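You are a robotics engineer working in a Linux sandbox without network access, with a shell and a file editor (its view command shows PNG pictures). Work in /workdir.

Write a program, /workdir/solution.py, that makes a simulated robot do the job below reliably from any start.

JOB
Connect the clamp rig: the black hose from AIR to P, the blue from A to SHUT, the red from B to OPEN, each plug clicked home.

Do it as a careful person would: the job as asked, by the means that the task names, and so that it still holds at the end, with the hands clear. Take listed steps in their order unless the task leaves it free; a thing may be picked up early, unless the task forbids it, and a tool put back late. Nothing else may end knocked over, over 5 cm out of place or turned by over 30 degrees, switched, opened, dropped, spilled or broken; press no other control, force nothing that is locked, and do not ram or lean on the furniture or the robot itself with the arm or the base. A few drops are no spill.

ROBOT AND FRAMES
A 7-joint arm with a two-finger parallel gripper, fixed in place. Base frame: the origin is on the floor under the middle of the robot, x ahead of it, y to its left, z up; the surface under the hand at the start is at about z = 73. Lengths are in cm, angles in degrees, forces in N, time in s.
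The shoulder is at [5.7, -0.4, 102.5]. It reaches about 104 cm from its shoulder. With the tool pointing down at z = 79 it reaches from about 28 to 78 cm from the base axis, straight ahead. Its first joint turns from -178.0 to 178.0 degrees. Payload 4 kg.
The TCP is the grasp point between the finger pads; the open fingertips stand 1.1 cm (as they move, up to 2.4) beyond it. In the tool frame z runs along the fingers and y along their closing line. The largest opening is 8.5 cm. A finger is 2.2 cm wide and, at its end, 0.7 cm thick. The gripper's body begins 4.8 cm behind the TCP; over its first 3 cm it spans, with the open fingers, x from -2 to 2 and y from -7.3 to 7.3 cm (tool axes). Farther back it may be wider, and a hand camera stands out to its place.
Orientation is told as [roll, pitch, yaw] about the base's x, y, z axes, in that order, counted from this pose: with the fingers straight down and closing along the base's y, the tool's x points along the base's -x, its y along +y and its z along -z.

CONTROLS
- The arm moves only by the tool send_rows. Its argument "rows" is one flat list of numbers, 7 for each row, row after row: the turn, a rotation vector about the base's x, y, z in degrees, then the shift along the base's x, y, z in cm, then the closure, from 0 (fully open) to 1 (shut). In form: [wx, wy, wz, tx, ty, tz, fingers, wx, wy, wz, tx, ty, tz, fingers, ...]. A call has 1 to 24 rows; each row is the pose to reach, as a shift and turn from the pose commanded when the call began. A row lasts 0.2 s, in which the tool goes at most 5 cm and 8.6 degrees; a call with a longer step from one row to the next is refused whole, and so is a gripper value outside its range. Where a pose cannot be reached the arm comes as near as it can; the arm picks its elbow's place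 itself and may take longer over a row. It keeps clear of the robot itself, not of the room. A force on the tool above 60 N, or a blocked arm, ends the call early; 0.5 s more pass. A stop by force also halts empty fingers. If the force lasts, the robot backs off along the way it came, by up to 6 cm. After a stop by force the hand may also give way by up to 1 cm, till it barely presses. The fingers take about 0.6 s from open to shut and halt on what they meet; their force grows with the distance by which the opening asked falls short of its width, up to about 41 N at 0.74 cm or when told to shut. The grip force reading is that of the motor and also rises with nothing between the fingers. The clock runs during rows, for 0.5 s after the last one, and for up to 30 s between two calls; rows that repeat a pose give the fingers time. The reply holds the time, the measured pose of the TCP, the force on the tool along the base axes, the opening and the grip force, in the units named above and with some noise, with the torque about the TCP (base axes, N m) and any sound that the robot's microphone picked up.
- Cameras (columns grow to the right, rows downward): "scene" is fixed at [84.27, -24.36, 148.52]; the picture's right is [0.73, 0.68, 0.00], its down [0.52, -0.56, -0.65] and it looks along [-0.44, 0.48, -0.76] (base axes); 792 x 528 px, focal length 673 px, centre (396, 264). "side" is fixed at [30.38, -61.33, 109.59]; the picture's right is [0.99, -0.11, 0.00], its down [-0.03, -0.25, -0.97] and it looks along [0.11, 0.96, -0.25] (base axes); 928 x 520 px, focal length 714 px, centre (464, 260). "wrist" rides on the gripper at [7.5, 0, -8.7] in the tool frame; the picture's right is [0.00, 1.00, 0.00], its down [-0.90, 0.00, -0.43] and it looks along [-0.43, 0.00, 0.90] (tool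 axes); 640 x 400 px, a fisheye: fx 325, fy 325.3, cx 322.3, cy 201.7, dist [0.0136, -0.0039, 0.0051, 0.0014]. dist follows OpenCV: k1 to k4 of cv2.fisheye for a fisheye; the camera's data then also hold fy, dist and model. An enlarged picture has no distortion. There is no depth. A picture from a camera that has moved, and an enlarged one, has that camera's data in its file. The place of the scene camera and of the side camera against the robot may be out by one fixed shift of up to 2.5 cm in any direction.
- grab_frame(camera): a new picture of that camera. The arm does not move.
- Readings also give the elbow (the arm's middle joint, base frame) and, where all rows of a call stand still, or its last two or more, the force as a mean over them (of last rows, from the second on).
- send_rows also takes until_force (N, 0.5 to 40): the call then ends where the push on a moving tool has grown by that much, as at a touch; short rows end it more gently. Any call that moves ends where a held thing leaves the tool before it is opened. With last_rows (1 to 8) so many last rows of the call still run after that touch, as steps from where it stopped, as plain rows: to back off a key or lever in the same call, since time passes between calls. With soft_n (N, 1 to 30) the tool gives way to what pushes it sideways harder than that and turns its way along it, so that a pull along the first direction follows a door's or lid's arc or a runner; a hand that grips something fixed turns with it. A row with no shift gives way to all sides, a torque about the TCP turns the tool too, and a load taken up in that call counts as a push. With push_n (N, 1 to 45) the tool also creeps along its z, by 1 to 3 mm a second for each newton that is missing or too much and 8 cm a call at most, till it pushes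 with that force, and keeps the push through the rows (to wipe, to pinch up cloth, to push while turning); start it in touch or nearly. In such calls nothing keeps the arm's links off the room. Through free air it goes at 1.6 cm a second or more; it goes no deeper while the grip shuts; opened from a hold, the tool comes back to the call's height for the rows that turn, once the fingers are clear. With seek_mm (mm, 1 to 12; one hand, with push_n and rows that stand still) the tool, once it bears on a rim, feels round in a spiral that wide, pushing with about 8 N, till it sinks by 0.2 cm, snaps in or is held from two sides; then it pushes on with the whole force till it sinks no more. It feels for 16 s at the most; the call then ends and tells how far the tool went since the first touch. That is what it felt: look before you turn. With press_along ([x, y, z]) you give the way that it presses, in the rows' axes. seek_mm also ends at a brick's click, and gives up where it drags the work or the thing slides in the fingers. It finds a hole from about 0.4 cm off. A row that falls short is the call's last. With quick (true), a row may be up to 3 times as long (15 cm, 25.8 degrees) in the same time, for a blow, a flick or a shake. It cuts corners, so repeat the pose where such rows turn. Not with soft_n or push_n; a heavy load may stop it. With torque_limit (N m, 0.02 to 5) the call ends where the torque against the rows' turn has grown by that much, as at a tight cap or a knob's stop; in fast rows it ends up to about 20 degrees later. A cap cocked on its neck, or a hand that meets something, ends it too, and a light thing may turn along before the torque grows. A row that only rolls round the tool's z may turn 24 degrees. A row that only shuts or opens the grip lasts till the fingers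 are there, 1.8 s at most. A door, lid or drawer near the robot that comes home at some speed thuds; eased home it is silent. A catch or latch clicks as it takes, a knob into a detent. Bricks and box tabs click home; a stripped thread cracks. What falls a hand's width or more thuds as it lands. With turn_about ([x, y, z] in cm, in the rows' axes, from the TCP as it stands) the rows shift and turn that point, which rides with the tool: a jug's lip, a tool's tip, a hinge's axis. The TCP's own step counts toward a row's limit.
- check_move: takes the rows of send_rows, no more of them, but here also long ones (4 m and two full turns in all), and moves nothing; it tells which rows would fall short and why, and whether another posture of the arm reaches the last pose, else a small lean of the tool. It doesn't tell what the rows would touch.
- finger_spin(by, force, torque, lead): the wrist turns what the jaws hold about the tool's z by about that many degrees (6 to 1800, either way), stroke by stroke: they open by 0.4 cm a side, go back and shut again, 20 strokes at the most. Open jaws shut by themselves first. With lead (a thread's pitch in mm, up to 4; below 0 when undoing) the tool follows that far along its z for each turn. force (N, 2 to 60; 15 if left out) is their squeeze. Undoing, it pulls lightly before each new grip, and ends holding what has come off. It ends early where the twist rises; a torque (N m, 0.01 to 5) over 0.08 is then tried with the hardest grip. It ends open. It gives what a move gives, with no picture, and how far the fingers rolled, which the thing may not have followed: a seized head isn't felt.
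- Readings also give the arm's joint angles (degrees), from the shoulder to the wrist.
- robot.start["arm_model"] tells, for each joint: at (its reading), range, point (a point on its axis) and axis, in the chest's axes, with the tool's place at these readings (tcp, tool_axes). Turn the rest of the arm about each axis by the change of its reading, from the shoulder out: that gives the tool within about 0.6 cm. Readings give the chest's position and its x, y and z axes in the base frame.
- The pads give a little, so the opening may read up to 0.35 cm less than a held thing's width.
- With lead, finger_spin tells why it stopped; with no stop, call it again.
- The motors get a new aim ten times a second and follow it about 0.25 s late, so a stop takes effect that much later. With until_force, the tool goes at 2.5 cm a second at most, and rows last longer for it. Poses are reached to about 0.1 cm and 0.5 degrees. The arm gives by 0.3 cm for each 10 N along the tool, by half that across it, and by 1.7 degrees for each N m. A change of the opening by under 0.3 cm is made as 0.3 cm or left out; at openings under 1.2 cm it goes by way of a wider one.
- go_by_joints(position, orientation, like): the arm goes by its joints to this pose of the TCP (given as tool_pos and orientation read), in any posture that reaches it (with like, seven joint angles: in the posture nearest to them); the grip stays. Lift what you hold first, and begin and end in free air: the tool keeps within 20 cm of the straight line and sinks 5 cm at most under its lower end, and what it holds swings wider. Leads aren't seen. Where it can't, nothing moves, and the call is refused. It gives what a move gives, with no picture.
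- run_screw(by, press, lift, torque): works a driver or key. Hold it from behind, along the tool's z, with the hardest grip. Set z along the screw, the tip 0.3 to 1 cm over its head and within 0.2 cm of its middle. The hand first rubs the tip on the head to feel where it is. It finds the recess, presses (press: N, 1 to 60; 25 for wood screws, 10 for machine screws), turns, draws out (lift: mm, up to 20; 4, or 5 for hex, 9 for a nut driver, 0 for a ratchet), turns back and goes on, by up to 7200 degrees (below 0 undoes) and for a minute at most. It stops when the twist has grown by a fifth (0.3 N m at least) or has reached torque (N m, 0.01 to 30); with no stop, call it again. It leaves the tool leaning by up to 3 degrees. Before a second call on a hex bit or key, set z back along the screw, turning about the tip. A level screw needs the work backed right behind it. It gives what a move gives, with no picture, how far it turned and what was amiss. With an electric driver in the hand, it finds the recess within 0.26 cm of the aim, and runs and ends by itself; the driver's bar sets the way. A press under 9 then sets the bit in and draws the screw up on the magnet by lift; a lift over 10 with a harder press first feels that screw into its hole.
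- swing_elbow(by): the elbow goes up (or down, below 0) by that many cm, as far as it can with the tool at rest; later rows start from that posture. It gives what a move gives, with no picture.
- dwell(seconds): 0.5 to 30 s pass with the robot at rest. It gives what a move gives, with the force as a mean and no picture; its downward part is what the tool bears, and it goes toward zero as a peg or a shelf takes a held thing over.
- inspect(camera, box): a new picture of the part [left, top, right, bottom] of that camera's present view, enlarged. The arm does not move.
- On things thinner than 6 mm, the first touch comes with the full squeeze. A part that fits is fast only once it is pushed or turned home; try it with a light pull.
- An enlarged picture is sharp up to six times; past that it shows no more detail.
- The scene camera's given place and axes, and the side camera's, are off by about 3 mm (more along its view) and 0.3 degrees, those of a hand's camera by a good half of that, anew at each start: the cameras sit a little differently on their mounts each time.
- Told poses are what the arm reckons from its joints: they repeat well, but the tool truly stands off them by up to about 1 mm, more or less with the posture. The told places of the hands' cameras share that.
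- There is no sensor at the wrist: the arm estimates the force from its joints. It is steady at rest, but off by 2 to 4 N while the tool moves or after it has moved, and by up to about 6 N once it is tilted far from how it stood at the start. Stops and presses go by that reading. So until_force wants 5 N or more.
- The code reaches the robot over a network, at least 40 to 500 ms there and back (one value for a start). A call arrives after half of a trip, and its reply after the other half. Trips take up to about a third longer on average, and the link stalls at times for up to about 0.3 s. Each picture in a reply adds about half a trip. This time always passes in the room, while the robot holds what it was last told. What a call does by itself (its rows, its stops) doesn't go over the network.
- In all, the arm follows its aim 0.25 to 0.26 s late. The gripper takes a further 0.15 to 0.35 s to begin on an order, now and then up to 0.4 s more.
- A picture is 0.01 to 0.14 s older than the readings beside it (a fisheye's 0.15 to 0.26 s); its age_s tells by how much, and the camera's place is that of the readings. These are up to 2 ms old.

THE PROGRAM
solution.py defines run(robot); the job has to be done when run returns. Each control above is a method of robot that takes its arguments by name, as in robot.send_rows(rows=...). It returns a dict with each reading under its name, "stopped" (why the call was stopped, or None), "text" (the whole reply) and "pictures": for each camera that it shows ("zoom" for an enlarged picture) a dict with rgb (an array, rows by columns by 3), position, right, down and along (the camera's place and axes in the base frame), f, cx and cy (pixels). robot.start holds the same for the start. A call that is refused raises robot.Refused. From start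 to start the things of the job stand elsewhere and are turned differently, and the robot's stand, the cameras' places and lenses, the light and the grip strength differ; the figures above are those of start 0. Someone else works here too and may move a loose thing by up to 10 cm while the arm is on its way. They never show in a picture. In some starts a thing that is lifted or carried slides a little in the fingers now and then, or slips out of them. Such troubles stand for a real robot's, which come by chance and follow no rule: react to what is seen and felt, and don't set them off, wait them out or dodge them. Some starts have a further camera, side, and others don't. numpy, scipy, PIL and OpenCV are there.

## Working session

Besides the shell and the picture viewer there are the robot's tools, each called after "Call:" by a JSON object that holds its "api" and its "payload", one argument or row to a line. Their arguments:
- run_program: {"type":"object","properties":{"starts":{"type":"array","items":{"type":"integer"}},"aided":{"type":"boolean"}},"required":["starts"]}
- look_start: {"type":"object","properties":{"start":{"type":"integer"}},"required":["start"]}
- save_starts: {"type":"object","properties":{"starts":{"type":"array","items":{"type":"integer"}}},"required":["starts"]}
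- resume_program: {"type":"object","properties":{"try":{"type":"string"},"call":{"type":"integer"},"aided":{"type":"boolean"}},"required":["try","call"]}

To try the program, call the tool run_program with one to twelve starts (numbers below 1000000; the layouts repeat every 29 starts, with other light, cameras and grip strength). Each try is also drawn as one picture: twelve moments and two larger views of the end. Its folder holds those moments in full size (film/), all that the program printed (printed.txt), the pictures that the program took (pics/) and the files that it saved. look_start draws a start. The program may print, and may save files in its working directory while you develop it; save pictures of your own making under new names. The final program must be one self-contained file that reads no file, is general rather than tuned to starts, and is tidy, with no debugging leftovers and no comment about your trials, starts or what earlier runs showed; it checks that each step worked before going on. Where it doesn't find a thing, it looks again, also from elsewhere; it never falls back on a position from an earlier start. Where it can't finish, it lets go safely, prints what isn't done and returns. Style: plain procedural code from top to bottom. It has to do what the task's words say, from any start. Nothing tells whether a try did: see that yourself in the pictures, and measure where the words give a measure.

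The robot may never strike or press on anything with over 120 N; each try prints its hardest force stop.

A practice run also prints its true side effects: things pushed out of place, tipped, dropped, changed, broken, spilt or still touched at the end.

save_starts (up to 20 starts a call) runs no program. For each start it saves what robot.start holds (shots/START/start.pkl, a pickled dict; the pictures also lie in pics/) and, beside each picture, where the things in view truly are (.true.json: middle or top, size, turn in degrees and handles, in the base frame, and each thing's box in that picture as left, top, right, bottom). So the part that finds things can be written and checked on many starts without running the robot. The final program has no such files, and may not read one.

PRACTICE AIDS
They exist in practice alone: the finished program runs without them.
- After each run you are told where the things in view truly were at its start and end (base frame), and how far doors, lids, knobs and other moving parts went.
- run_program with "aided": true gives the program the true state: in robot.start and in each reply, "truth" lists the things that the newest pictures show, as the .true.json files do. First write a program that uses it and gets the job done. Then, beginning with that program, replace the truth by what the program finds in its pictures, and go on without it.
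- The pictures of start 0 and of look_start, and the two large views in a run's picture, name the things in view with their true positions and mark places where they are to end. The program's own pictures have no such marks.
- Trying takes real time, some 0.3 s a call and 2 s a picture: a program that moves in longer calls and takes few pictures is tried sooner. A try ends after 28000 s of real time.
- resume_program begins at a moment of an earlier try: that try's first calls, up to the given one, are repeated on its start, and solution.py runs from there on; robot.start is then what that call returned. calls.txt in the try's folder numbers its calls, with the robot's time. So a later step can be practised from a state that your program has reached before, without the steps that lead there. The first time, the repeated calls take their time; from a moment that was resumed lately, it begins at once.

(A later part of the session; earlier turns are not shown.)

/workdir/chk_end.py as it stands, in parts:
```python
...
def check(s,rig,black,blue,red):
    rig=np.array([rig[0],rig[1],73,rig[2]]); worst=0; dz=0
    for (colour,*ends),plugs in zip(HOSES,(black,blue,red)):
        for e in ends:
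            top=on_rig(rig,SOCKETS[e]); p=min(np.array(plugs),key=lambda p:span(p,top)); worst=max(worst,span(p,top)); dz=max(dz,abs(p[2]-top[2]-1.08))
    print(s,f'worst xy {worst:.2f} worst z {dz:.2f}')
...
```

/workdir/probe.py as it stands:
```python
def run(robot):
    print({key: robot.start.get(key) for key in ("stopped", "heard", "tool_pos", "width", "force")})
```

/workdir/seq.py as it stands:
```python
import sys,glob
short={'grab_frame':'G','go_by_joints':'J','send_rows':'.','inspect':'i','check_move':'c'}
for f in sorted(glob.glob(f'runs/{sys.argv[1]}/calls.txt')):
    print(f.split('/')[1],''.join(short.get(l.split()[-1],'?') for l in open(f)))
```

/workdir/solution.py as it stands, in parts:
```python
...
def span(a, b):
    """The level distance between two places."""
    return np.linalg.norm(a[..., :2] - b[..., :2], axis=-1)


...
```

Call:
{"api": "run_program", "payload": {
  "starts": [1024,1025,1026,1027,1028,52817,130944,274301,418766,603129,777450,951283]
}}

```text
start 1024: the program ran to its end; ended at 605 s after 304 calls; force stops 0; side effects: none; picture: runs/043_start1024/film.png
truly, at the start (base frame, cm): black hose middle [34.9, 17.1, 73.5]; black plug middle [45.6, 18.3, 73.9], turned -83.0 degrees; black plug middle [45.1, 13.9, 73.7], turned -96.0 degrees; blue hose middle [50.7, 23.1, 73.5]; blue plug middle [40.3, 20.6, 73.9], turned 104.0 degrees; blue plug middle [40.2, 24.9, 73.7], turned 93.0 degrees; red hose middle [45.7, 28.7, 73.7]; red plug middle [35.0, 28.4, 73.9], turned 94.0 degrees; red plug middle [35.7, 32.6, 73.7], turned 81.0 degrees
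truly, at the end (base frame, cm): black hose middle [44.6, -0.3, 90.2]; black plug middle [45.5, 4.5, 80.1], turned 117.0 degrees; black plug middle [42.4, -3.3, 80.1], turned 172.0 degrees; blue hose middle [47.5, -2.3, 89.4]; blue plug middle [43.1, -8.0, 80.1], turned 152.0 degrees; blue plug middle [52.3, -0.6, 80.7], turned -28.0 degrees; red hose middle [49.0, -9.7, 89.7]; red plug middle [43.7, -12.8, 80.1], turned 149.0 degrees; red plug middle [53.5, -9.5, 80.7], turned -71.0 degrees; clamp rig middle [47.7, -5.3, 76.6], turned -82.0 degrees
All six plugs are clicked home.

start 1025: the program ran to its end; ended at 747 s after 328 calls; force stops 0; side effects: none; picture: runs/043_start1025/film.png
truly, at the start (base frame, cm): black hose middle [40.6, 13.3, 73.6]; black plug middle [51.3, 14.7, 73.9], turned -82.0 degrees; black plug middle [50.7, 10.4, 73.7], turned -94.0 degrees; blue hose middle [55.7, 18.6, 73.6]; blue plug middle [45.3, 16.0, 73.9], turned 102.0 degrees; blue plug middle [45.2, 20.1, 73.7], turned 94.0 degrees; red hose middle [54.8, 26.2, 73.5]; red plug middle [44.5, 22.8, 73.9], turned 109.0 degrees; red plug middle [44.2, 27.1, 73.7], turned 96.0 degrees
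truly, at the end (base frame, cm): black hose middle [58.5, -6.4, 90.3]; black plug middle [62.5, -2.8, 80.1], turned 82.0 degrees; black plug middle [55.5, -7.4, 80.1], turned 144.0 degrees; blue hose middle [59.1, -11.2, 89.4]; blue plug middle [53.3, -11.7, 80.1], turned 122.0 degrees; blue plug middle [65.1, -10.9, 80.7], turned 160.0 degrees; red hose middle [56.3, -17.2, 89.8]; red plug middle [51.1, -15.9, 80.1], turned 127.0 degrees; red plug middle [61.0, -18.9, 80.7], turned 169.0 degrees; clamp rig middle [58.7, -12.1, 76.6], turned -117.0 degrees
All six plugs are clicked home.

start 1026: the program ran to its end; ended at 560 s after 304 calls; force stops 0; side effects: none; picture: runs/043_start1026/film.png
truly, at the start (base frame, cm): black hose middle [32.4, 28.0, 73.9]; black plug middle [43.0, 26.4, 73.9], turned -94.0 degrees; black plug middle [41.4, 22.5, 73.7], turned -109.0 degrees; blue hose middle [45.7, 32.9, 73.5]; blue plug middle [35.3, 31.0, 73.9], turned 98.0 degrees; blue plug middle [35.2, 35.0, 73.7], turned 91.0 degrees; red hose middle [40.4, 42.0, 73.5]; red plug middle [30.3, 38.5, 73.9], turned 110.0 degrees; red plug middle [29.8, 42.7, 73.7], turned 98.0 degrees; clamp rig middle [47.3, 3.9, 76.6], turned -100.0 degrees
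truly, at the end (base frame, cm): black hose middle [45.8, 9.8, 90.2]; black plug middle [48.3, 13.9, 80.1], turned 99.0 degrees; black plug middle [42.8, 7.5, 80.1], turned 136.0 degrees; blue hose middle [47.8, 6.5, 89.4]; blue plug middle [42.0, 2.8, 80.1], turned 137.0 degrees; blue plug middle [53.1, 6.9, 80.7], turned -85.0 degrees; red hose middle [46.7, -1.0, 89.7]; red plug middle [41.1, -2.0, 80.1], turned 138.0 degrees; red plug middle [51.4, -1.9, 80.7], turned -139.0 degrees; clamp rig middle [47.3, 3.9, 76.6], turned -100.0 degrees
All six plugs are clicked home.

start 1027: the program ran to its end; ended at 577 s after 306 calls; force stops 0; side effects: none; picture: runs/043_start1027/film.png
truly, at the start (base frame, cm): black hose middle [39.9, 17.6, 73.5]; black plug middle [50.1, 20.6, 73.9], turned -73.0 degrees; black plug middle [50.4, 16.2, 73.7], turned -85.0 degrees; blue hose middle [50.7, 28.0, 73.5]; blue plug middle [40.3, 25.6, 73.9], turned 104.0 degrees; blue plug middle [40.2, 29.9, 73.7], turned 92.0 degrees; red hose middle [49.1, 34.4, 73.7]; red plug middle [38.4, 33.8, 73.9], turned 94.0 degrees; red plug middle [39.0, 37.9, 73.7], turned 83.0 degrees; clamp rig middle [49.2, -4.7, 76.6], turned -95.0 degrees
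truly, at the end (base frame, cm): black hose middle [47.3, 1.1, 90.3]; black plug middle [49.3, 5.3, 80.1], turned 118.0 degrees; black plug middle [44.4, -1.6, 80.1], turned 165.0 degrees; blue hose middle [49.6, -2.0, 89.5]; blue plug middle [44.0, -6.3, 80.1], turned 148.0 degrees; blue plug middle [54.7, -1.2, 80.7], turned -53.0 degrees; red hose middle [48.9, -9.9, 89.7]; red plug middle [43.6, -11.1, 80.1], turned 137.0 degrees; red plug middle [53.9, -10.2, 80.7], turned -158.0 degrees; clamp rig middle [49.2, -4.7, 76.6], turned -95.0 degrees
All six plugs are clicked home.

start 1028: the program ran to its end; ended at 773 s after 342 calls; force stops 0; side effects: none; picture: runs/043_start1028/film.png
truly, at the start (base frame, cm): black hose middle [47.1, 25.2, 73.5]; black plug middle [57.4, 28.0, 73.9], turned -74.0 degrees; black plug middle [57.6, 23.7, 73.7], turned -86.0 degrees; blue hose middle [55.8, 33.1, 73.5]; blue plug middle [45.3, 30.5, 73.9], turned 104.0 degrees; blue plug middle [45.3, 34.8, 73.7], turned 92.0 degrees; red hose middle [52.6, 46.6, 73.5]; red plug middle [44.7, 39.3, 73.9], turned 134.0 degrees; red plug middle [42.6, 42.9, 73.7], turned 122.0 degrees
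truly, at the end (base frame, cm): black hose middle [49.1, 3.5, 90.3]; black plug middle [49.6, -0.6, 80.1], turned 20.0 degrees; black plug middle [50.8, 7.7, 80.1], turned -36.0 degrees; blue hose middle [54.4, 1.5, 89.3]; blue plug middle [51.4, -5.0, 80.1], turned 150.0 degrees; blue plug middle [58.6, 4.3, 80.7], turned -7.0 degrees; red hose middle [57.9, -8.0, 90.4]; red plug middle [61.9, -4.0, 80.7], turned 109.0 degrees; red plug middle [53.2, -9.5, 80.1], turned 101.0 degrees; clamp rig middle [55.3, -1.3, 76.6], turned -68.0 degrees
All six plugs are clicked home.

start 52817: the program ran to its end; ended at 678 s after 338 calls; force stops 0; side effects: none; picture: runs/043_start52817/film.png
truly, at the start (base frame, cm): black hose middle [31.0, 18.5, 73.5]; black plug middle [41.4, 20.9, 73.9], turned -76.0 degrees; black plug middle [41.4, 16.5, 73.7], turned -89.0 degrees; blue hose middle [45.7, 28.1, 73.5]; blue plug middle [35.3, 25.6, 73.9], turned 104.0 degrees; blue plug middle [35.2, 29.9, 73.7], turned 92.0 degrees; red hose middle [43.4, 34.3, 73.7]; red plug middle [32.7, 34.1, 73.9], turned 92.0 degrees; red plug middle [33.5, 38.3, 73.7], turned 80.0 degrees; clamp rig middle [43.2, -9.4, 76.6], turned -88.0 degrees
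truly, at the end (base frame, cm): black hose middle [39.1, -3.0, 90.2]; black plug middle [38.1, -6.9, 80.1], turned -1.0 degrees; black plug middle [42.0, 0.5, 80.1], turned -59.0 degrees; blue hose middle [43.2, -6.7, 89.3]; blue plug middle [38.3, -11.7, 80.1], turned 148.0 degrees; blue plug middle [48.3, -5.3, 80.7], turned -61.0 degrees; red hose middle [44.1, -13.9, 89.7]; red plug middle [38.5, -16.5, 80.1], turned 139.0 degrees; red plug middle [48.6, -14.2, 80.7], turned -85.0 degrees; clamp rig middle [43.2, -9.4, 76.6], turned -88.0 degrees
All six plugs are clicked home.

start 130944: the program ran to its end; ended at 623 s after 339 calls; force stops 0; side effects: none; picture: runs/043_start130944/film.png
truly, at the start (base frame, cm): black hose middle [34.9, 17.1, 73.5]; black plug middle [45.6, 18.3, 73.9], turned -83.0 degrees; black plug middle [45.1, 13.9, 73.7], turned -96.0 degrees; blue hose middle [50.7, 23.1, 73.5]; blue plug middle [40.3, 20.6, 73.9], turned 104.0 degrees; blue plug middle [40.2, 24.9, 73.7], turned 93.0 degrees; red hose middle [45.7, 28.7, 73.7]; red plug middle [35.0, 28.4, 73.9], turned 94.0 degrees; red plug middle [35.7, 32.6, 73.7], turned 81.0 degrees; clamp rig middle [47.7, -5.3, 76.6], turned -82.0 degrees
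truly, at the end (base frame, cm): black hose middle [44.6, -0.3, 90.2]; black plug middle [45.5, 4.5, 80.1], turned 117.0 degrees; black plug middle [42.4, -3.3, 80.1], turned 167.0 degrees; blue hose middle [47.3, -2.4, 89.2]; blue plug middle [43.1, -8.0, 80.1], turned 148.0 degrees; blue plug middle [52.3, -0.6, 80.7], turned -54.0 degrees; red hose middle [48.9, -9.7, 89.5]; red plug middle [43.7, -12.8, 80.1], turned 127.0 degrees; red plug middle [53.5, -9.5, 80.6], turned -95.0 degrees; clamp rig middle [47.7, -5.3, 76.6], turned -82.0 degrees
All six plugs are clicked home.

start 274301: the program ran to its end; ended at 691 s after 409 calls; force stops 0; side effects: none; picture: runs/043_start274301/film.png
truly, at the start (base frame, cm): black hose middle [27.1, 26.9, 73.5]; black plug middle [32.5, 36.1, 73.9], turned -29.0 degrees; black plug middle [35.7, 33.2, 73.7], turned -42.0 degrees; blue hose middle [33.9, 44.9, 73.6]; blue plug middle [28.0, 36.0, 73.9], turned 147.0 degrees; blue plug middle [24.9, 39.0, 73.7], turned 135.0 degrees; red hose middle [30.4, 49.2, 73.6]; red plug middle [21.7, 42.9, 73.7], turned 111.0 degrees; red plug middle [20.2, 46.6, 73.7], turned 114.0 degrees; clamp rig middle [56.0, 20.1, 76.6], turned -51.0 degrees
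truly, at the end (base frame, cm): black hose middle [49.1, 22.6, 90.4]; black plug middle [50.4, 19.1, 80.1], turned 65.0 degrees; black plug middle [49.1, 27.3, 80.1], turned -3.0 degrees; blue hose middle [53.3, 22.6, 88.6]; blue plug middle [53.5, 15.4, 80.1], turned 169.0 degrees; blue plug middle [57.5, 26.5, 80.7], turned -23.0 degrees; red hose middle [59.2, 16.0, 89.5]; red plug middle [63.2, 19.5, 80.7], turned 3.0 degrees; red plug middle [56.5, 11.6, 80.1], turned -49.0 degrees; clamp rig middle [56.0, 20.1, 76.6], turned -51.0 degrees
All six plugs are clicked home.

start 418766: the program ran to its end; ended at 607 s after 348 calls; force stops 0; side effects: none; picture: runs/043_start418766/film.png
truly, at the start (base frame, cm): black hose middle [37.1, 29.4, 73.5]; black plug middle [41.1, 39.4, 73.9], turned -21.0 degrees; black plug middle [44.7, 36.8, 73.7], turned -35.0 degrees; blue hose middle [40.3, 45.5, 73.9]; blue plug middle [35.1, 36.1, 73.9], turned 152.0 degrees; blue plug middle [31.9, 39.1, 73.8], turned 140.0 degrees; red hose middle [38.2, 49.2, 73.8]; red plug middle [29.6, 43.0, 73.8], turned 125.0 degrees; red plug middle [27.8, 46.7, 73.7], turned 115.0 degrees; clamp rig middle [60.9, 24.6, 76.6], turned -61.0 degrees
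truly, at the end (base frame, cm): black hose middle [56.6, 28.0, 90.1]; black plug middle [55.4, 33.0, 80.1], turned 128.0 degrees; black plug middle [55.2, 24.6, 80.1], turned -174.0 degrees; blue hose middle [60.1, 25.9, 89.3]; blue plug middle [57.5, 20.4, 80.1], turned 150.0 degrees; blue plug middle [63.5, 30.6, 80.7], turned -137.0 degrees; red hose middle [63.5, 19.6, 89.6]; red plug middle [59.8, 16.2, 80.1], turned 154.0 degrees; red plug middle [67.8, 22.7, 80.7], turned -152.0 degrees; clamp rig middle [60.9, 24.6, 76.6], turned -61.0 degrees
All six plugs are clicked home.

start 603129: the program ran to its end; ended at 535 s after 304 calls; force stops 0; side effects: none; picture: runs/043_start603129/film.png
truly, at the start (base frame, cm): black hose middle [40.6, 16.7, 73.6]; black plug middle [50.9, 19.6, 73.9], turned -75.0 degrees; black plug middle [51.0, 15.4, 73.7], turned -85.0 degrees; blue hose middle [50.7, 23.7, 73.6]; blue plug middle [40.3, 20.8, 73.9], turned 105.0 degrees; blue plug middle [40.2, 25.0, 73.7], turned 95.0 degrees; red hose middle [49.9, 31.1, 73.5]; red plug middle [39.8, 27.6, 73.9], turned 110.0 degrees; red plug middle [39.3, 31.9, 73.7], turned 98.0 degrees; clamp rig middle [47.6, -4.4, 76.6], turned -93.0 degrees
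truly, at the end (base frame, cm): black hose middle [44.5, 3.0, 90.2]; black plug middle [42.8, -1.4, 80.1], turned -30.0 degrees; black plug middle [47.4, 5.6, 80.1], turned -68.0 degrees; blue hose middle [48.2, -1.5, 89.6]; blue plug middle [42.6, -6.2, 80.1], turned 143.0 degrees; blue plug middle [53.1, -0.7, 80.7], turned -42.0 degrees; red hose middle [48.3, -9.1, 89.8]; red plug middle [42.3, -11.0, 80.1], turned 139.0 degrees; red plug middle [52.6, -9.7, 80.7], turned -81.0 degrees; clamp rig middle [47.7, -4.4, 76.6], turned -93.0 degrees
All six plugs are clicked home.

start 777450: the program ran to its end; ended at 633 s after 344 calls; force stops 0; side effects: none; picture: runs/043_start777450/film.png
truly, at the start (base frame, cm): black hose middle [36.9, 30.0, 73.5]; black plug middle [47.2, 32.9, 73.9], turned -73.0 degrees; black plug middle [47.5, 28.7, 73.7], turned -85.0 degrees; blue hose middle [50.7, 38.0, 73.5]; blue plug middle [40.3, 35.6, 73.9], turned 104.0 degrees; blue plug middle [40.2, 39.9, 73.7], turned 92.0 degrees; red hose middle [51.6, 45.8, 73.5]; red plug middle [41.3, 43.0, 73.9], turned 106.0 degrees; red plug middle [41.1, 47.3, 73.7], turned 94.0 degrees
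truly, at the end (base frame, cm): black hose middle [46.9, 9.9, 90.2]; black plug middle [47.4, 14.4, 80.1], turned 127.0 degrees; black plug middle [45.3, 6.3, 80.1], turned 144.0 degrees; blue hose middle [50.2, 7.6, 89.2]; blue plug middle [46.5, 1.7, 80.1], turned 148.0 degrees; blue plug middle [54.8, 10.2, 80.7], turned -54.0 degrees; red hose middle [52.3, -0.5, 89.6]; red plug middle [47.8, -2.9, 80.1], turned 146.0 degrees; red plug middle [57.1, 1.5, 80.6], turned -161.0 degrees; clamp rig middle [50.8, 5.0, 76.6], turned -75.0 degrees
All six plugs are clicked home.

start 951283: the program ran to its end; ended at 729 s after 343 calls; force stops 0; side effects: none; picture: runs/043_start951283/film.png
truly, at the start (base frame, cm): black hose middle [43.0, 13.9, 73.5]; black plug middle [51.9, 19.8, 73.9], turned -56.0 degrees; black plug middle [53.5, 15.9, 73.7], turned -67.0 degrees; blue hose middle [55.7, 23.2, 73.5]; blue plug middle [45.3, 20.5, 73.9], turned 105.0 degrees; blue plug middle [45.2, 24.9, 73.7], turned 92.0 degrees; red hose middle [51.0, 29.8, 73.5]; red plug middle [40.4, 27.8, 73.9], turned 102.0 degrees; red plug middle [40.6, 32.1, 73.7], turned 90.0 degrees; clamp rig middle [56.5, -9.6, 76.6], turned -82.0 degrees
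truly, at the end (base frame, cm): black hose middle [51.7, -3.2, 90.2]; black plug middle [51.2, -7.7, 80.1], turned -20.0 degrees; black plug middle [54.3, 0.1, 80.1], turned -35.0 degrees; blue hose middle [56.3, -6.7, 89.2]; blue plug middle [51.9, -12.4, 80.1], turned 139.0 degrees; blue plug middle [61.1, -5.0, 80.7], turned -20.0 degrees; red hose middle [57.3, -15.4, 89.6]; red plug middle [52.6, -17.2, 80.1], turned 127.0 degrees; red plug middle [62.4, -13.9, 80.7], turned -157.0 degrees; clamp rig middle [56.5, -9.6, 76.6], turned -82.0 degrees
All six plugs are clicked home.
```

```bash
cd /workdir; python3 seq.py "043_*"; cat > chk3.py <<'E'
from chk_end import check
check(1024,(47.7,-5.3,-82),[(45.5,4.5,80.1),(42.4,-3.3,80.1)],[(43.1,-8,80.1),(52.3,-.6,80.7)],[(43.7,-12.8,80.1),(53.5,-9.5,80.7)])
check(1025,(58.7,-12.1,-117),[(62.5,-2.8,80.1),(55.5,-7.4,80.1)],[(53.3,-11.7,80.1),(65.1,-10.9,80.7)],[(51.1,-15.9,80.1),(61,-18.9,80.7)])
check(1026,(47.3,3.9,-100),[(48.3,13.9,80.1),(42.8,7.5,80.1)],[(42,2.8,80.1),(53.1,6.9,80.7)],[(41.1,-2,80.1),(51.4,-1.9,80.7)])
check(1027,(49.2,-4.7,-95),[(49.3,5.3,80.1),(44.4,-1.6,80.1)],[(44,-6.3,80.1),(54.7,-1.2,80.7)],[(43.6,-11.1,80.1),(53.9,-10.2,80.7)])
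check(1028,(55.3,-1.3,-68),[(49.6,-.6,80.1),(50.8,7.7,80.1)],[(51.4,-5,80.1),(58.6,4.3,80.7)],[(61.9,-4,80.7),(53.2,-9.5,80.1)])
check(52817,(43.2,-9.4,-88),[(38.1,-6.9,80.1),(42,.5,80.1)],[(38.3,-11.7,80.1),(48.3,-5.3,80.7)],[(38.5,-16.5,80.1),(48.6,-14.2,80.7)])
check(130944,(47.7,-5.3,-82),[(45.5,4.5,80.1),(42.4,-3.3,80.1)],[(43.1,-8,80.1),(52.3,-.6,80.7)],[(43.7,-12.8,80.1),(53.5,-9.5,80.6)])
check(274301,(56,20.1,-51),[(50.4,19.1,80.1),(49.1,27.3,80.1)],[(53.5,15.4,80.1),(57.5,26.5,80.7)],[(63.2,19.5,80.7),(56.5,11.6,80.1)])
check(418766,(60.9,24.6,-61),[(55.4,33,80.1),(55.2,24.6,80.1)],[(57.5,20.4,80.1),(63.5,30.6,80.7)],[(59.8,16.2,80.1),(67.8,22.7,80.7)])
check(603129,(47.7,-4.4,-93),[(42.8,-1.4,80.1),(47.4,5.6,80.1)],[(42.6,-6.2,80.1),(53.1,-.7,80.7)],[(42.3,-11,80.1),(52.6,-9.7,80.7)])
check(777450,(50.8,5,-75),[(47.4,14.4,80.1),(45.3,6.3,80.1)],[(46.5,1.7,80.1),(54.8,10.2,80.7)],[(47.8,-2.9,80.1),(57.1,1.5,80.6)])
check(951283,(56.5,-9.6,-82),[(51.2,-7.7,80.1),(54.3,.1,80.1)],[(51.9,-12.4,80.1),(61.1,-5,80.7)],[(52.6,-17.2,80.1),(62.4,-13.9,80.7)])
E
python3 chk3.py
```

```text
043_start1024 G.J.i.i.i.i.i.iJ.G.G.GJ.i.i.iJcJc..i.....J..i.i.ii............J.i.i.iJ.i.i.iJc..i......i.i.ii...........J.i.i.iJ.G.G.GJ.i.i.iJcJc..i.....J..i.i.ii...........J.i.i.iJ.i.i.iJc..i.......i.i.ii...........J.i.i.iJ.G.G.GJ.i.i.iJcJc..i.....J..i.i.ii...........J.i.i.iJ.i.i.iJc..i.......i.i.ii...........J.i.i.i.
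043_start1025 G..J.i.i.i.i.i.iJ.G.G.GJ.i.i.iJcJc..i.....J..i.i.ii..............i.i.ii.............J.i.i.iJ.i.i.iJc..i......i.i.ii...........J.i.i.iJ.G.G.GJ.i.i.iJcJc..i.....J..i.i.ii............J.i.i.iJ.i.i.iJc..i......i.i.ii............J.i.i.iJ.G.G.GJ.i.i.iJcJc..i.....J..i.i.ii............J.i.i.iJ.i.i.iJc..i......i.i.ii............J.i.i.i.
043_start1026 G.J.i.i.i.i.i.iJ.G.G.GJ.i.i.iJcJc..i.....J..i.i.ii...........J.i.i.iJ.i.i.iJc..i......i.i.ii...........J.i.i.iJ.G.G.GJ.i.i.iJcJc..i.....J..i.i.ii............J.i.i.iJ.i.i.iJc..i.......i.i.ii............J.i.i.iJ.G.G.GJ.i.i.iJcJc..i.....J..i.i.ii...........J.i.i.iJ.i.i.iJc..i......i.i.ii...........J.i.i.i.
043_start1027 G.J.i.i.i.i.i.iJ.G.G.GJ.i.i.iJcJc..i.....J..i.i.ii............J.i.i.iJ.i.i.iJc..i......i.i.ii...........J.i.i.iJ.G.G.GJ.i.i.iJcJc..i.....J..i.i.ii...........J.i.i.iJ.i.i.iJc..i.......i.i.ii...........J.i.i.iJ.G.G.GJ.i.i.iJcJc..i.....J..i.i.ii.............J.i.i.iJ.i.i.iJc..i......i.i.ii............J.i.i.i.
043_start1028 G.J.i.i.i.i.i.iJ.G.G.GJ.i.i.iJcJc..i.....J..i.i.ii...........J.i.i.iJ.i.i.iJc..i......i.i.ii............J.i.i.iJ.G.G.GJ.i.i.iJcJc..i.....J..i.i.ii............J.i.i.iJ.i.i.iJc..i.......i.i.ii............J.i.i.iJ.G.G.GJ.i.i.iJ..i..........J.i.i.iJ.G.G.GJ.i.i.iJcJc..i.....J..i.i.ii............J.i.i.iJ.i.i.iJc..i......i.i.ii............J.i.i.i.
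043_start130944 G.J.i.i.i.i.i.iJ.G.G.GJ.i.i.iJcJc..i.....J..i.i.ii...........J.i.i.iJ.i.i.iJc..i......i.i.ii...........J.i.i.iJ.G.G.GJ.i.i.iJcJc..i.....J..i.i.ii...........J.i.i.iJ.i.i.iJc..i.......i.i.ii...........J.i.i.iJ.G.G.GJ.i.i.iJcJc..i.......J.i.i.iJ.G.G.GJ.i.i.iJcJc..i.....J..i.i.ii...........J.i.i.iJ.i.i.iJc..i.......i.i.ii............J.i.i.i.
043_start274301 G.J.i.i.i.i.i.iJ.G.G.GJ.i.i.iJcJc..i.....J..i.i.ii...........J.i.i.iJ.i.i.iJc..i......i.i.ii............J.i.i.iJ.G.G.GJ.i.i.iJcJc..i.....J..i.i.ii............J.i.i.iJ.i.i.iJc..i.......i.i.ii.............J.i.i.iJ.G.G.GJ.i.i.iJcJc.....J.i.i.iJ.G.G.GJ.i.i.iJ..i..........J.i.i.iJ.G.G.GJ.i.i.iJ..i..........J.i.i.iJ.G.G.GJ.i.i.iJcJc..i.....J..i.i.ii............J.i.i.iJ.i.i.iJc..i......i.i.ii.............J.i.i.i.
043_start418766 G.J.i.i.i.i.i.iJ.G.G.GJ.i.i.iJcJc..i.....J..i.i.ii...............J.i.i.iJ.i.i.iJc..i......i.i.ii............J.i.i.iJ.G.G.GJ.i.i.iJcJc..i.....J..i.i.ii............J.i.i.iJ.i.i.iJc..i......i.i.ii..............J.i.i.iJ.G.G.GJ.i.i.iJcJc..i.......J.i.i.iJ.G.G.GJ.i.i.iJcJc..i.....J..i.i.ii............J.i.i.iJ.i.i.iJc..i......i.i.ii.............J.i.i.i.
043_start52817 G.J.i.i.i.i.i.iJ.G.G.GJ.i.i.iJ..i..........J.i.i.iJ.G.G.GJ.i.i.iJcJc..i.....J..i.i.ii...........J.i.i.iJ.i.i.iJc..i......i.i.ii...........J.i.i.iJ.G.G.GJ.i.i.iJcJc..i.....J..i.i.ii...........J.i.i.iJ.i.i.iJc..i.......i.i.ii...........J.i.i.iJ.G.G.GJ.i.i.iJcJc..i.....J..i.i.ii...........J.i.i.iJ.i.i.iJc..i.......i.i.ii...........J.i.i.i.
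043_start603129 G.J.i.i.i.i.i.iJ.G.G.GJ.i.i.iJcJc..i.....J..i.i.ii...........J.i.i.iJ.i.i.iJc..i......i.i.ii...........J.i.i.iJ.G.G.GJ.i.i.iJcJc..i.....J..i.i.ii...........J.i.i.iJ.i.i.iJc..i.......i.i.ii...........J.i.i.iJ.G.G.GJ.i.i.iJcJc..i.....J..i.i.ii...........J.i.i.iJ.i.i.iJc..i.......i.i.ii............J.i.i.i.
043_start777450 G.J.i.i.i.i.i.iJ.G.G.GJ.i.i.iJcJc..i.....J..i.i.ii...........J.i.i.iJ.i.i.iJc..i......i.i.ii...........J.i.i.iJ.G.G.GJ.i.i.iJcJc..i.........J.i.i.iJ.G.G.GJ.i.i.iJcJc..i.....J..i.i.ii............J.i.i.iJ.i.i.iJc..i.......i.i.ii............J.i.i.iJ.G.G.GJ.i.i.iJcJcJc..i.....J..i.i.ii...........J.i.i.iJ.i.i.iJc..i......i.i.ii............J.i.i.i.
043_start951283 G.J.i.i.i.i.i.iJ.G.G.GJ.i.i.iJcJc..i.....J..i.i.ii............J.i.i.iJ.i.i.iJc..i......i.i.ii...........J.i.i.iJ.G.G.GJ.i.i.iJcJc..i.......J.i.i.iJ.G.G.GJ.i.i.iJcJc..i.....J..i.i.ii...........J.i.i.iJ.i.i.iJc..i.......i.i.ii.............J.i.i.iJ.G.G.GJ.i.i.iJcJc..i.....J..i.i.ii............J.i.i.iJ.i.i.iJc..i......i.i.ii.............J.i.i.i.
1024 worst xy 0.21 worst z 0.02
1025 worst xy 0.14 worst z 0.02
1026 worst xy 0.16 worst z 0.02
1027 worst xy 0.12 worst z 0.02
1028 worst xy 0.21 worst z 0.02
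52817 worst xy 0.21 worst z 0.02
130944 worst xy 0.21 worst z 0.08
274301 worst xy 0.21 worst z 0.02
418766 worst xy 0.16 worst z 0.02
603129 worst xy 0.14 worst z 0.02
777450 worst xy 0.18 worst z 0.08
951283 worst xy 0.18 worst z 0.02
```

```bash
cd /workdir; python3 - <<'E'
import glob,re
short={'grab_frame':'G','go_by_joints':'J','send_rows':'.','inspect':'i','check_move':'c'}
for f in sorted(glob.glob('runs/042_*/calls.txt')+glob.glob('runs/043_*/calls.txt')+glob.glob('runs/039_*/calls.txt')):
    L=[l.split() for l in open(f)]; s=''.join(short[l[-1]] for l in L); t=[float(l[1]) for l in L]
    for m in re.finditer(r'Jc\.\.i\.+J\.i|Jc\.{3,}J|ii\.+i\.i\.ii|ii\.{15,}J',s):
        a,b=m.span(); print(f.split('/')[1],m.group(),[(k+1,s[k],round(t[k]-t[k-1],1)) for k in range(a+2,b)])
E
cp probe.py solution.py
```

```text
039_start1003 Jc..i.......J.i [(331, '.', 2.2), (332, '.', 2.8), (333, 'i', 0.4), (334, '.', 3.4), (335, '.', 2.4), (336, '.', 1.9), (337, '.', 1.5), (338, '.', 1.8), (339, '.', 1.7), (340, '.', 2.5), (341, 'J', 3.2), (342, '.', 2.4), (343, 'i', 0.4)]
039_start1011 Jc..i........J.i [(34, '.', 1.8), (35, '.', 2.9), (36, 'i', 0.1), (37, '.', 3.0), (38, '.', 2.4), (39, '.', 1.0), (40, '.', 1.6), (41, '.', 1.5), (42, '.', 1.6), (43, '.', 1.4), (44, '.', 2.4), (45, 'J', 1.9), (46, '.', 2.1), (47, 'i', 0.1)]
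042_start1013 Jc..i.....J.i [(34, '.', 2.4), (35, '.', 3.5), (36, 'i', 0.3), (37, '.', 3.3), (38, '.', 2.3), (39, '.', 1.4), (40, '.', 1.6), (41, '.', 3.3), (42, 'J', 2.2), (43, '.', 2.2), (44, 'i', 0.3)]
042_start1020 Jc..i......J.i [(176, '.', 1.7), (177, '.', 2.4), (178, 'i', 0.1), (179, '.', 3.0), (180, '.', 2.2), (181, '.', 1.6), (182, '.', 1.6), (183, '.', 1.3), (184, '.', 2.1), (185, 'J', 8.5), (186, '.', 1.8), (187, 'i', 0.1)]
043_start1025 ii..............i.i.ii [(52, '.', 3.4), (53, '.', 2.3), (54, '.', 1.1), (55, '.', 1.2), (56, '.', 1.3), (57, '.', 1.1), (58, '.', 1.2), (59, '.', 1.2), (60, '.', 1.3), (61, '.', 1.1), (62, '.', 1.2), (63, '.', 1.4), (64, '.', 1.4), (65, '.', 3.2), (66, 'i', 0.4), (67, '.', 3.5), (68, 'i', 0.5), (69, '.', 2.9), (70, 'i', 0.5), (71, 'i', 1.0)]
043_start130944 Jc..i.......J.i [(225, '.', 1.8), (226, '.', 2.6), (227, 'i', 0.0), (228, '.', 3.1), (229, '.', 2.1), (230, '.', 1.6), (231, '.', 1.6), (232, '.', 1.6), (233, '.', 1.6), (234, '.', 2.4), (235, 'J', 8.8), (236, '.', 1.8), (237, 'i', 0.0)]
043_start274301 Jc.....J [(229, '.', 2.0), (230, '.', 6.3), (231, '.', 1.2), (232, '.', 1.3), (233, '.', 1.6), (234, 'J', 4.5)]
043_start418766 ii...............J [(51, '.', 2.4), (52, '.', 1.7), (53, '.', 0.8), (54, '.', 0.7), (55, '.', 0.8), (56, '.', 0.7), (57, '.', 0.8), (58, '.', 0.7), (59, '.', 0.8), (60, '.', 0.7), (61, '.', 1.0), (62, '.', 0.9), (63, '.', 2.0), (64, '.', 1.3), (65, '.', 2.7), (66, 'J', 5.9)]
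043_start418766 Jc..i.......J.i [(233, '.', 2.0), (234, '.', 2.3), (235, 'i', 0.1), (236, '.', 2.9), (237, '.', 2.2), (238, '.', 1.5), (239, '.', 1.6), (240, '.', 1.7), (241, '.', 1.4), (242, '.', 1.8), (243, 'J', 8.0), (244, '.', 1.7), (245, 'i', 0.1)]
043_start777450 Jc..i.........J.i [(129, '.', 1.9), (130, '.', 2.4), (131, 'i', 0.0), (132, '.', 3.0), (133, '.', 2.2), (134, '.', 1.5), (135, '.', 1.8), (136, '.', 0.3), (137, '.', 1.6), (138, '.', 1.5), (139, '.', 0.7), (140, '.', 2.1), (141, 'J', 8.6), (142, '.', 2.2), (143, 'i', 0.0)]
043_start951283 Jc..i.......J.i [(130, '.', 2.2), (131, '.', 2.7), (132, 'i', 0.3), (133, '.', 3.3), (134, '.', 2.5), (135, '.', 1.8), (136, '.', 1.7), (137, '.', 1.8), (138, '.', 1.6), (139, '.', 2.2), (140, 'J', 10.0), (141, '.', 2.3), (142, 'i', 0.3)]
```

Call:
{"api": "resume_program", "payload": {
  "try": "042_start1013",
  "call": 38
}}

```text
start 1013: the program ran to its end; ended at 90 s after 0 calls; force stops 0; side effects: cr blue hose is still touched; picture: runs/044_start1013/film.png
truly, at the start (base frame, cm): black hose middle [46.6, 16.5, 73.6]; black plug middle [57.2, 18.5, 73.9], turned -79.0 degrees; black plug middle [56.8, 14.1, 73.7], turned -91.0 degrees; blue hose middle [55.7, 23.6, 73.6]; blue plug middle [45.3, 20.8, 73.9], turned 104.0 degrees; blue plug middle [45.2, 25.0, 73.7], turned 94.0 degrees; red hose middle [56.6, 30.7, 73.6]; red plug middle [46.1, 28.0, 73.9], turned 105.0 degrees; red plug middle [46.1, 32.3, 73.8], turned 93.0 degrees; clamp rig middle [57.4, -6.8, 76.6], turned -97.0 degrees
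truly, at the end (base frame, cm): black hose middle [46.6, 16.5, 73.6]; black plug middle [57.2, 18.5, 73.9], turned -79.0 degrees; black plug middle [56.8, 14.1, 73.7], turned -91.0 degrees; blue hose middle [55.8, 23.6, 73.4]; blue plug middle [45.4, 20.7, 73.9], turned 104.0 degrees; blue plug middle [45.2, 24.9, 73.7], turned 94.0 degrees; red hose middle [56.6, 30.7, 73.6]; red plug middle [46.1, 28.0, 73.9], turned 105.0 degrees; red plug middle [46.1, 32.3, 73.8], turned 93.0 degrees; clamp rig middle [57.4, -6.8, 76.6], turned -97.0 degrees
{'stopped': "stopped in row 8: the force on the tool changed by as much as was asked; the commanded pose now lies on the row's line, as far along as the tool got", 'heard': None, 'tool_pos': [55.71, 18.5, 75.87], 'width': 2.75, 'force': [4.3, 0.6, 3.5]}
```

Call:
{"api": "resume_program", "payload": {
  "try": "042_start1020",
  "call": 181
}}

```text
start 1020: the program ran to its end; ended at 321 s after 0 calls; force stops 0; side effects: cr blue hose is still touched; picture: runs/045_start1020/film.png
truly, at the start (base frame, cm): black hose middle [36.6, 26.4, 73.5]; black plug middle [41.9, 35.7, 73.9], turned -28.0 degrees; black plug middle [45.1, 32.8, 73.7], turned -41.0 degrees; blue hose middle [40.8, 45.1, 73.5]; blue plug middle [35.2, 36.0, 73.9], turned 149.0 degrees; blue plug middle [32.1, 38.9, 73.7], turned 137.0 degrees; red hose middle [32.7, 50.1, 73.5]; red plug middle [28.5, 40.2, 73.9], turned 158.0 degrees; red plug middle [25.0, 42.7, 73.7], turned 146.0 degrees; clamp rig middle [63.2, 17.9, 76.6], turned -65.0 degrees
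truly, at the end (base frame, cm): black hose middle [58.7, 21.8, 90.2]; black plug middle [58.3, 26.7, 80.1], turned 126.0 degrees; black plug middle [57.5, 18.3, 80.1], turned -169.0 degrees; blue hose middle [55.8, 9.7, 87.4]; blue plug middle [59.5, 13.9, 80.1], turned 146.0 degrees; blue plug middle [55.4, 10.4, 75.2], turned 146.0 degrees; red hose middle [32.7, 50.1, 73.5]; red plug middle [28.5, 40.2, 73.9], turned 158.0 degrees; red plug middle [25.0, 42.7, 73.7], turned 146.0 degrees; clamp rig middle [63.2, 17.9, 76.6], turned -65.0 degrees
{'stopped': None, 'heard': None, 'tool_pos': [53.68, 7.48, 76.83], 'width': 0.0, 'force': [-1.1, 1.0, 1.6]}
```

Call:
{"api": "resume_program", "payload": {
  "try": "043_start1025",
  "call": 62
}}

```text
start 1025: the program ran to its end; ended at 149 s after 0 calls; force stops 0; side effects: cr rig is still touched; cr black hose a is still touched; picture: runs/046_start1025/film.png
truly, at the start (base frame, cm): black hose middle [40.6, 13.3, 73.6]; black plug middle [51.3, 14.7, 73.9], turned -82.0 degrees; black plug middle [50.7, 10.4, 73.7], turned -94.0 degrees; blue hose middle [55.7, 18.6, 73.6]; blue plug middle [45.3, 16.0, 73.9], turned 102.0 degrees; blue plug middle [45.2, 20.1, 73.7], turned 94.0 degrees; red hose middle [54.8, 26.2, 73.5]; red plug middle [44.5, 22.8, 73.9], turned 109.0 degrees; red plug middle [44.2, 27.1, 73.7], turned 96.0 degrees
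truly, at the end (base frame, cm): black hose middle [57.3, -0.7, 88.3]; black plug middle [62.5, -2.9, 80.4], turned 75.0 degrees; black plug middle [57.3, 1.1, 76.4], turned 78.0 degrees; blue hose middle [55.8, 18.3, 73.6]; blue plug middle [45.4, 15.2, 73.9], turned 105.0 degrees; blue plug middle [45.2, 20.1, 73.7], turned 92.0 degrees; red hose middle [54.8, 26.2, 73.5]; red plug middle [44.5, 22.8, 73.9], turned 109.0 degrees; red plug middle [44.2, 27.1, 73.7], turned 96.0 degrees; clamp rig middle [58.7, -12.1, 76.6], turned -117.0 degrees
{'stopped': None, 'heard': None, 'tool_pos': [60.41, -3.63, 80.19], 'width': 1.36, 'force': [-3.9, 0.5, 19.3]}
```

Call:
{"api": "resume_program", "payload": {
  "try": "043_start130944",
  "call": 231
}}

```text
start 130944: the program ran to its end; ended at 422 s after 0 calls; force stops 0; side effects: none; picture: runs/047_start130944/film.png
truly, at the start (base frame, cm): black hose middle [34.9, 17.1, 73.5]; black plug middle [45.6, 18.3, 73.9], turned -83.0 degrees; black plug middle [45.1, 13.9, 73.7], turned -96.0 degrees; blue hose middle [50.7, 23.1, 73.5]; blue plug middle [40.3, 20.6, 73.9], turned 104.0 degrees; blue plug middle [40.2, 24.9, 73.7], turned 93.0 degrees; red hose middle [45.7, 28.7, 73.7]; red plug middle [35.0, 28.4, 73.9], turned 94.0 degrees; red plug middle [35.7, 32.6, 73.7], turned 81.0 degrees; clamp rig middle [47.7, -5.3, 76.6], turned -82.0 degrees
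truly, at the end (base frame, cm): black hose middle [44.6, -0.3, 90.2]; black plug middle [45.5, 4.5, 80.1], turned 116.0 degrees; black plug middle [42.4, -3.3, 80.1], turned 167.0 degrees; blue hose middle [47.3, -2.4, 89.2]; blue plug middle [43.1, -8.0, 80.1], turned 147.0 degrees; blue plug middle [52.3, -0.6, 80.7], turned -54.0 degrees; red hose middle [45.3, 29.0, 73.5]; red plug middle [34.4, 28.4, 73.9], turned 95.0 degrees; red plug middle [35.6, 32.6, 73.7], turned 83.0 degrees; clamp rig middle [47.7, -5.3, 76.6], turned -82.0 degrees
{'stopped': 'stopped in row 6: the held thing left the tool; the commanded pose is now the measured one', 'heard': None, 'tool_pos': [36.73, 28.04, 81.45], 'width': 0.0, 'force': [-0.9, -0.2, 0.7]}
```

Call:
{"api": "resume_program", "payload": {
  "try": "043_start274301",
  "call": 230
}}

```text
start 274301: the program ran to its end; ended at 405 s after 0 calls; force stops 0; side effects: none; picture: runs/048_start274301/film.png
truly, at the start (base frame, cm): black hose middle [27.1, 26.9, 73.5]; black plug middle [32.5, 36.1, 73.9], turned -29.0 degrees; black plug middle [35.7, 33.2, 73.7], turned -42.0 degrees; blue hose middle [33.9, 44.9, 73.6]; blue plug middle [28.0, 36.0, 73.9], turned 147.0 degrees; blue plug middle [24.9, 39.0, 73.7], turned 135.0 degrees; red hose middle [30.4, 49.2, 73.6]; red plug middle [21.7, 42.9, 73.7], turned 111.0 degrees; red plug middle [20.2, 46.6, 73.7], turned 114.0 degrees; clamp rig middle [56.0, 20.1, 76.6], turned -51.0 degrees
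truly, at the end (base frame, cm): black hose middle [49.1, 22.6, 90.4]; black plug middle [50.4, 19.1, 80.1], turned 65.0 degrees; black plug middle [49.1, 27.3, 80.1], turned -3.0 degrees; blue hose middle [53.3, 22.6, 88.6]; blue plug middle [53.5, 15.4, 80.1], turned 168.0 degrees; blue plug middle [57.5, 26.5, 80.7], turned -23.0 degrees; red hose middle [22.1, 34.2, 73.9]; red plug middle [31.4, 39.2, 73.7], turned 130.0 degrees; red plug middle [31.0, 38.2, 75.2], turned 127.0 degrees; clamp rig middle [56.0, 20.1, 76.6], turned -51.0 degrees
{'stopped': 'stopped in row 7: the arm was blocked (forearm on something outside); the commanded pose is now the measured one', 'heard': None, 'tool_pos': [30.36, 36.51, 86.88], 'width': 2.76, 'force': [1.1, 0.8, 2.3]}
```

Call:
{"api": "resume_program", "payload": {
  "try": "043_start418766",
  "call": 239
}}

```text
start 418766: the program ran to its end; ended at 408 s after 0 calls; force stops 0; side effects: none; picture: runs/049_start418766/film.png
truly, at the start (base frame, cm): black hose middle [37.1, 29.4, 73.5]; black plug middle [41.1, 39.4, 73.9], turned -21.0 degrees; black plug middle [44.7, 36.8, 73.7], turned -35.0 degrees; blue hose middle [40.3, 45.5, 73.9]; blue plug middle [35.1, 36.1, 73.9], turned 152.0 degrees; blue plug middle [31.9, 39.1, 73.8], turned 140.0 degrees; red hose middle [38.2, 49.2, 73.8]; red plug middle [29.6, 43.0, 73.8], turned 125.0 degrees; red plug middle [27.8, 46.7, 73.7], turned 115.0 degrees; clamp rig middle [60.9, 24.6, 76.6], turned -61.0 degrees
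truly, at the end (base frame, cm): black hose middle [56.0, 28.0, 90.2]; black plug middle [55.4, 33.0, 80.1], turned 127.0 degrees; black plug middle [55.2, 24.6, 80.1], turned -174.0 degrees; blue hose middle [60.7, 25.7, 89.4]; blue plug middle [57.5, 20.4, 80.1], turned 150.0 degrees; blue plug middle [63.5, 30.6, 80.7], turned -137.0 degrees; red hose middle [37.9, 44.9, 73.5]; red plug middle [27.4, 41.4, 73.9], turned 110.0 degrees; red plug middle [27.5, 46.7, 73.7], turned 95.0 degrees; clamp rig middle [60.9, 24.6, 76.6], turned -61.0 degrees
{'stopped': 'stopped in row 5: the held thing left the tool; the commanded pose is now the measured one', 'heard': None, 'tool_pos': [29.59, 42.4, 82.29], 'width': 0.0, 'force': [-0.5, 1.8, -2.6]}
```

Call:
{"api": "resume_program", "payload": {
  "try": "043_start777450",
  "call": 136
}}

```text
start 777450: the program ran to its end; ended at 238 s after 0 calls; force stops 0; side effects: none; picture: runs/050_start777450/film.png
truly, at the start (base frame, cm): black hose middle [36.9, 30.0, 73.5]; black plug middle [47.2, 32.9, 73.9], turned -73.0 degrees; black plug middle [47.5, 28.7, 73.7], turned -85.0 degrees; blue hose middle [50.7, 38.0, 73.5]; blue plug middle [40.3, 35.6, 73.9], turned 104.0 degrees; blue plug middle [40.2, 39.9, 73.7], turned 92.0 degrees; red hose middle [51.6, 45.8, 73.5]; red plug middle [41.3, 43.0, 73.9], turned 106.0 degrees; red plug middle [41.1, 47.3, 73.7], turned 94.0 degrees
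truly, at the end (base frame, cm): black hose middle [46.9, 9.9, 90.2]; black plug middle [47.4, 14.4, 80.1], turned 127.0 degrees; black plug middle [45.3, 6.3, 80.1], turned 144.0 degrees; blue hose middle [48.8, 36.7, 73.5]; blue plug middle [37.9, 35.4, 73.9], turned 98.0 degrees; blue plug middle [39.0, 40.6, 73.7], turned 82.0 degrees; red hose middle [51.6, 45.8, 73.5]; red plug middle [41.3, 43.0, 73.9], turned 106.0 degrees; red plug middle [41.1, 47.3, 73.7], turned 94.0 degrees; clamp rig middle [50.8, 5.0, 76.6], turned -75.0 degrees
{'stopped': 'stopped in row 1: the held thing left the tool; the commanded pose is now the measured one', 'heard': None, 'tool_pos': [41.64, 35.84, 82.45], 'width': 0.0, 'force': [0.1, 0.3, -0.1]}
```

Call:
{"api": "resume_program", "payload": {
  "try": "043_start951283",
  "call": 136
}}

```text
start 951283: the program ran to its end; ended at 285 s after 0 calls; force stops 0; side effects: none; picture: runs/051_start951283/film.png
truly, at the start (base frame, cm): black hose middle [43.0, 13.9, 73.5]; black plug middle [51.9, 19.8, 73.9], turned -56.0 degrees; black plug middle [53.5, 15.9, 73.7], turned -67.0 degrees; blue hose middle [55.7, 23.2, 73.5]; blue plug middle [45.3, 20.5, 73.9], turned 105.0 degrees; blue plug middle [45.2, 24.9, 73.7], turned 92.0 degrees; red hose middle [51.0, 29.8, 73.5]; red plug middle [40.4, 27.8, 73.9], turned 102.0 degrees; red plug middle [40.6, 32.1, 73.7], turned 90.0 degrees; clamp rig middle [56.5, -9.6, 76.6], turned -82.0 degrees
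truly, at the end (base frame, cm): black hose middle [51.7, -3.3, 90.2]; black plug middle [51.2, -7.7, 80.1], turned -19.0 degrees; black plug middle [54.3, 0.1, 80.1], turned -35.0 degrees; blue hose middle [55.2, 22.9, 73.5]; blue plug middle [44.5, 20.2, 73.9], turned 106.0 degrees; blue plug middle [45.0, 25.0, 73.7], turned 92.0 degrees; red hose middle [51.0, 29.8, 73.5]; red plug middle [40.4, 27.8, 73.9], turned 102.0 degrees; red plug middle [40.6, 32.1, 73.7], turned 90.0 degrees; clamp rig middle [56.5, -9.6, 76.6], turned -82.0 degrees
{'stopped': 'stopped in row 4: the held thing left the tool; the commanded pose is now the measured one', 'heard': None, 'tool_pos': [46.72, 20.7, 80.67], 'width': 0.0, 'force': [-0.4, -0.2, -0.1]}
```

```bash
cd /workdir; cp final_039.py solution.py; grep -l "blocked" runs/*/log.txt | tr '\n' ' '; echo; grep -H "blocked" runs/0[23]*/log.txt | cut -c1-260; ls runs/048_start274301 runs/048_start274301/*/ | head -40; python3 -c "print(274301%29)"
```

```text
runs/021_start104/log.txt 
runs/021_start104/log.txt:[94 p26 157s] STOP stopped in row 1: the arm was blocked (upper arm on something outside); the commanded pose [37.76, -3.45, 82.89] [-4.4, 3.4, 0.9] [-60.8, 124.2, -148.9, 138.6, 82.6, 116.1, 175.1]
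runs/021_start104/log.txt:[106 p30 170s] STOP stopped in row 2: the arm was blocked (upper arm on something outside); the commanded pose [37.5, -4.34, 88.01] [-1.7, 1.0, 2.1] [-61.2, 124.5, -161.2, 135.0, 74.3, 115.4, 175.8]
runs/021_start104/log.txt:[107 p30 171s] STOP stopped in row 3: the arm was blocked (upper arm on something outside); the commanded pose [37.53, -4.92, 88.0] [-1.5, 2.5, 1.9] [-60.1, 124.6, -163.5, 135.3, 74.4, 117.5, 175.4]
runs/021_start104/log.txt:[116 p30 179s] STOP stopped in row 1: the arm was blocked (upper arm on something outside); the commanded pose [37.59, -4.35, 87.22] [-2.4, 2.2, 2.2] [-60.3, 124.5, -161.3, 137.2, 76.1, 116.7, 175.2]
runs/021_start104/log.txt:[128 p34 192s] STOP stopped in row 2: the arm was blocked (upper arm on something outside); the commanded pose [37.49, -4.24, 87.98] [-3.6, -0.1, 2.0] [-61.8, 124.5, -160.4, 135.1, 74.4, 114.6, 175.7]
runs/021_start104/log.txt:[130 p34 194s] STOP stopped in row 1: the arm was blocked (upper arm on something outside); the commanded pose [37.59, -4.89, 87.9] [-4.5, 0.5, 2.3] [-60.3, 124.5, -163.2, 135.7, 74.8, 117.2, 175.4]
runs/021_start104/log.txt:[139 p34 202s] STOP stopped in row 1: the arm was blocked (upper arm on something outside); the commanded pose [37.65, -4.49, 87.23] [-3.1, 2.9, -0.5] [-60.3, 124.5, -161.3, 137.3, 76.3, 116.7, 175.0]
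runs/021_start104/log.txt:[143 p35 208s] STOP stopped in row 5: the arm was blocked (upper arm on something outside); the commanded pose [37.3, -3.96, 88.4] [-3.7, 2.1, 1.7] [-62.0, 124.5, -160.4, 134.4, 73.3, 113.8, 175.7]
runs/048_start274301:
calls.txt
film
film.png
printed.txt
solution.py

runs/048_start274301/film/:
00_0s.png
01_23s.png
02_57s.png
03_74s.png
04_93s.png
05_119s.png
06_150s.png
07_190s.png
08_237s.png
09_283s.png
10_352s.png
11_405s.png
19
```

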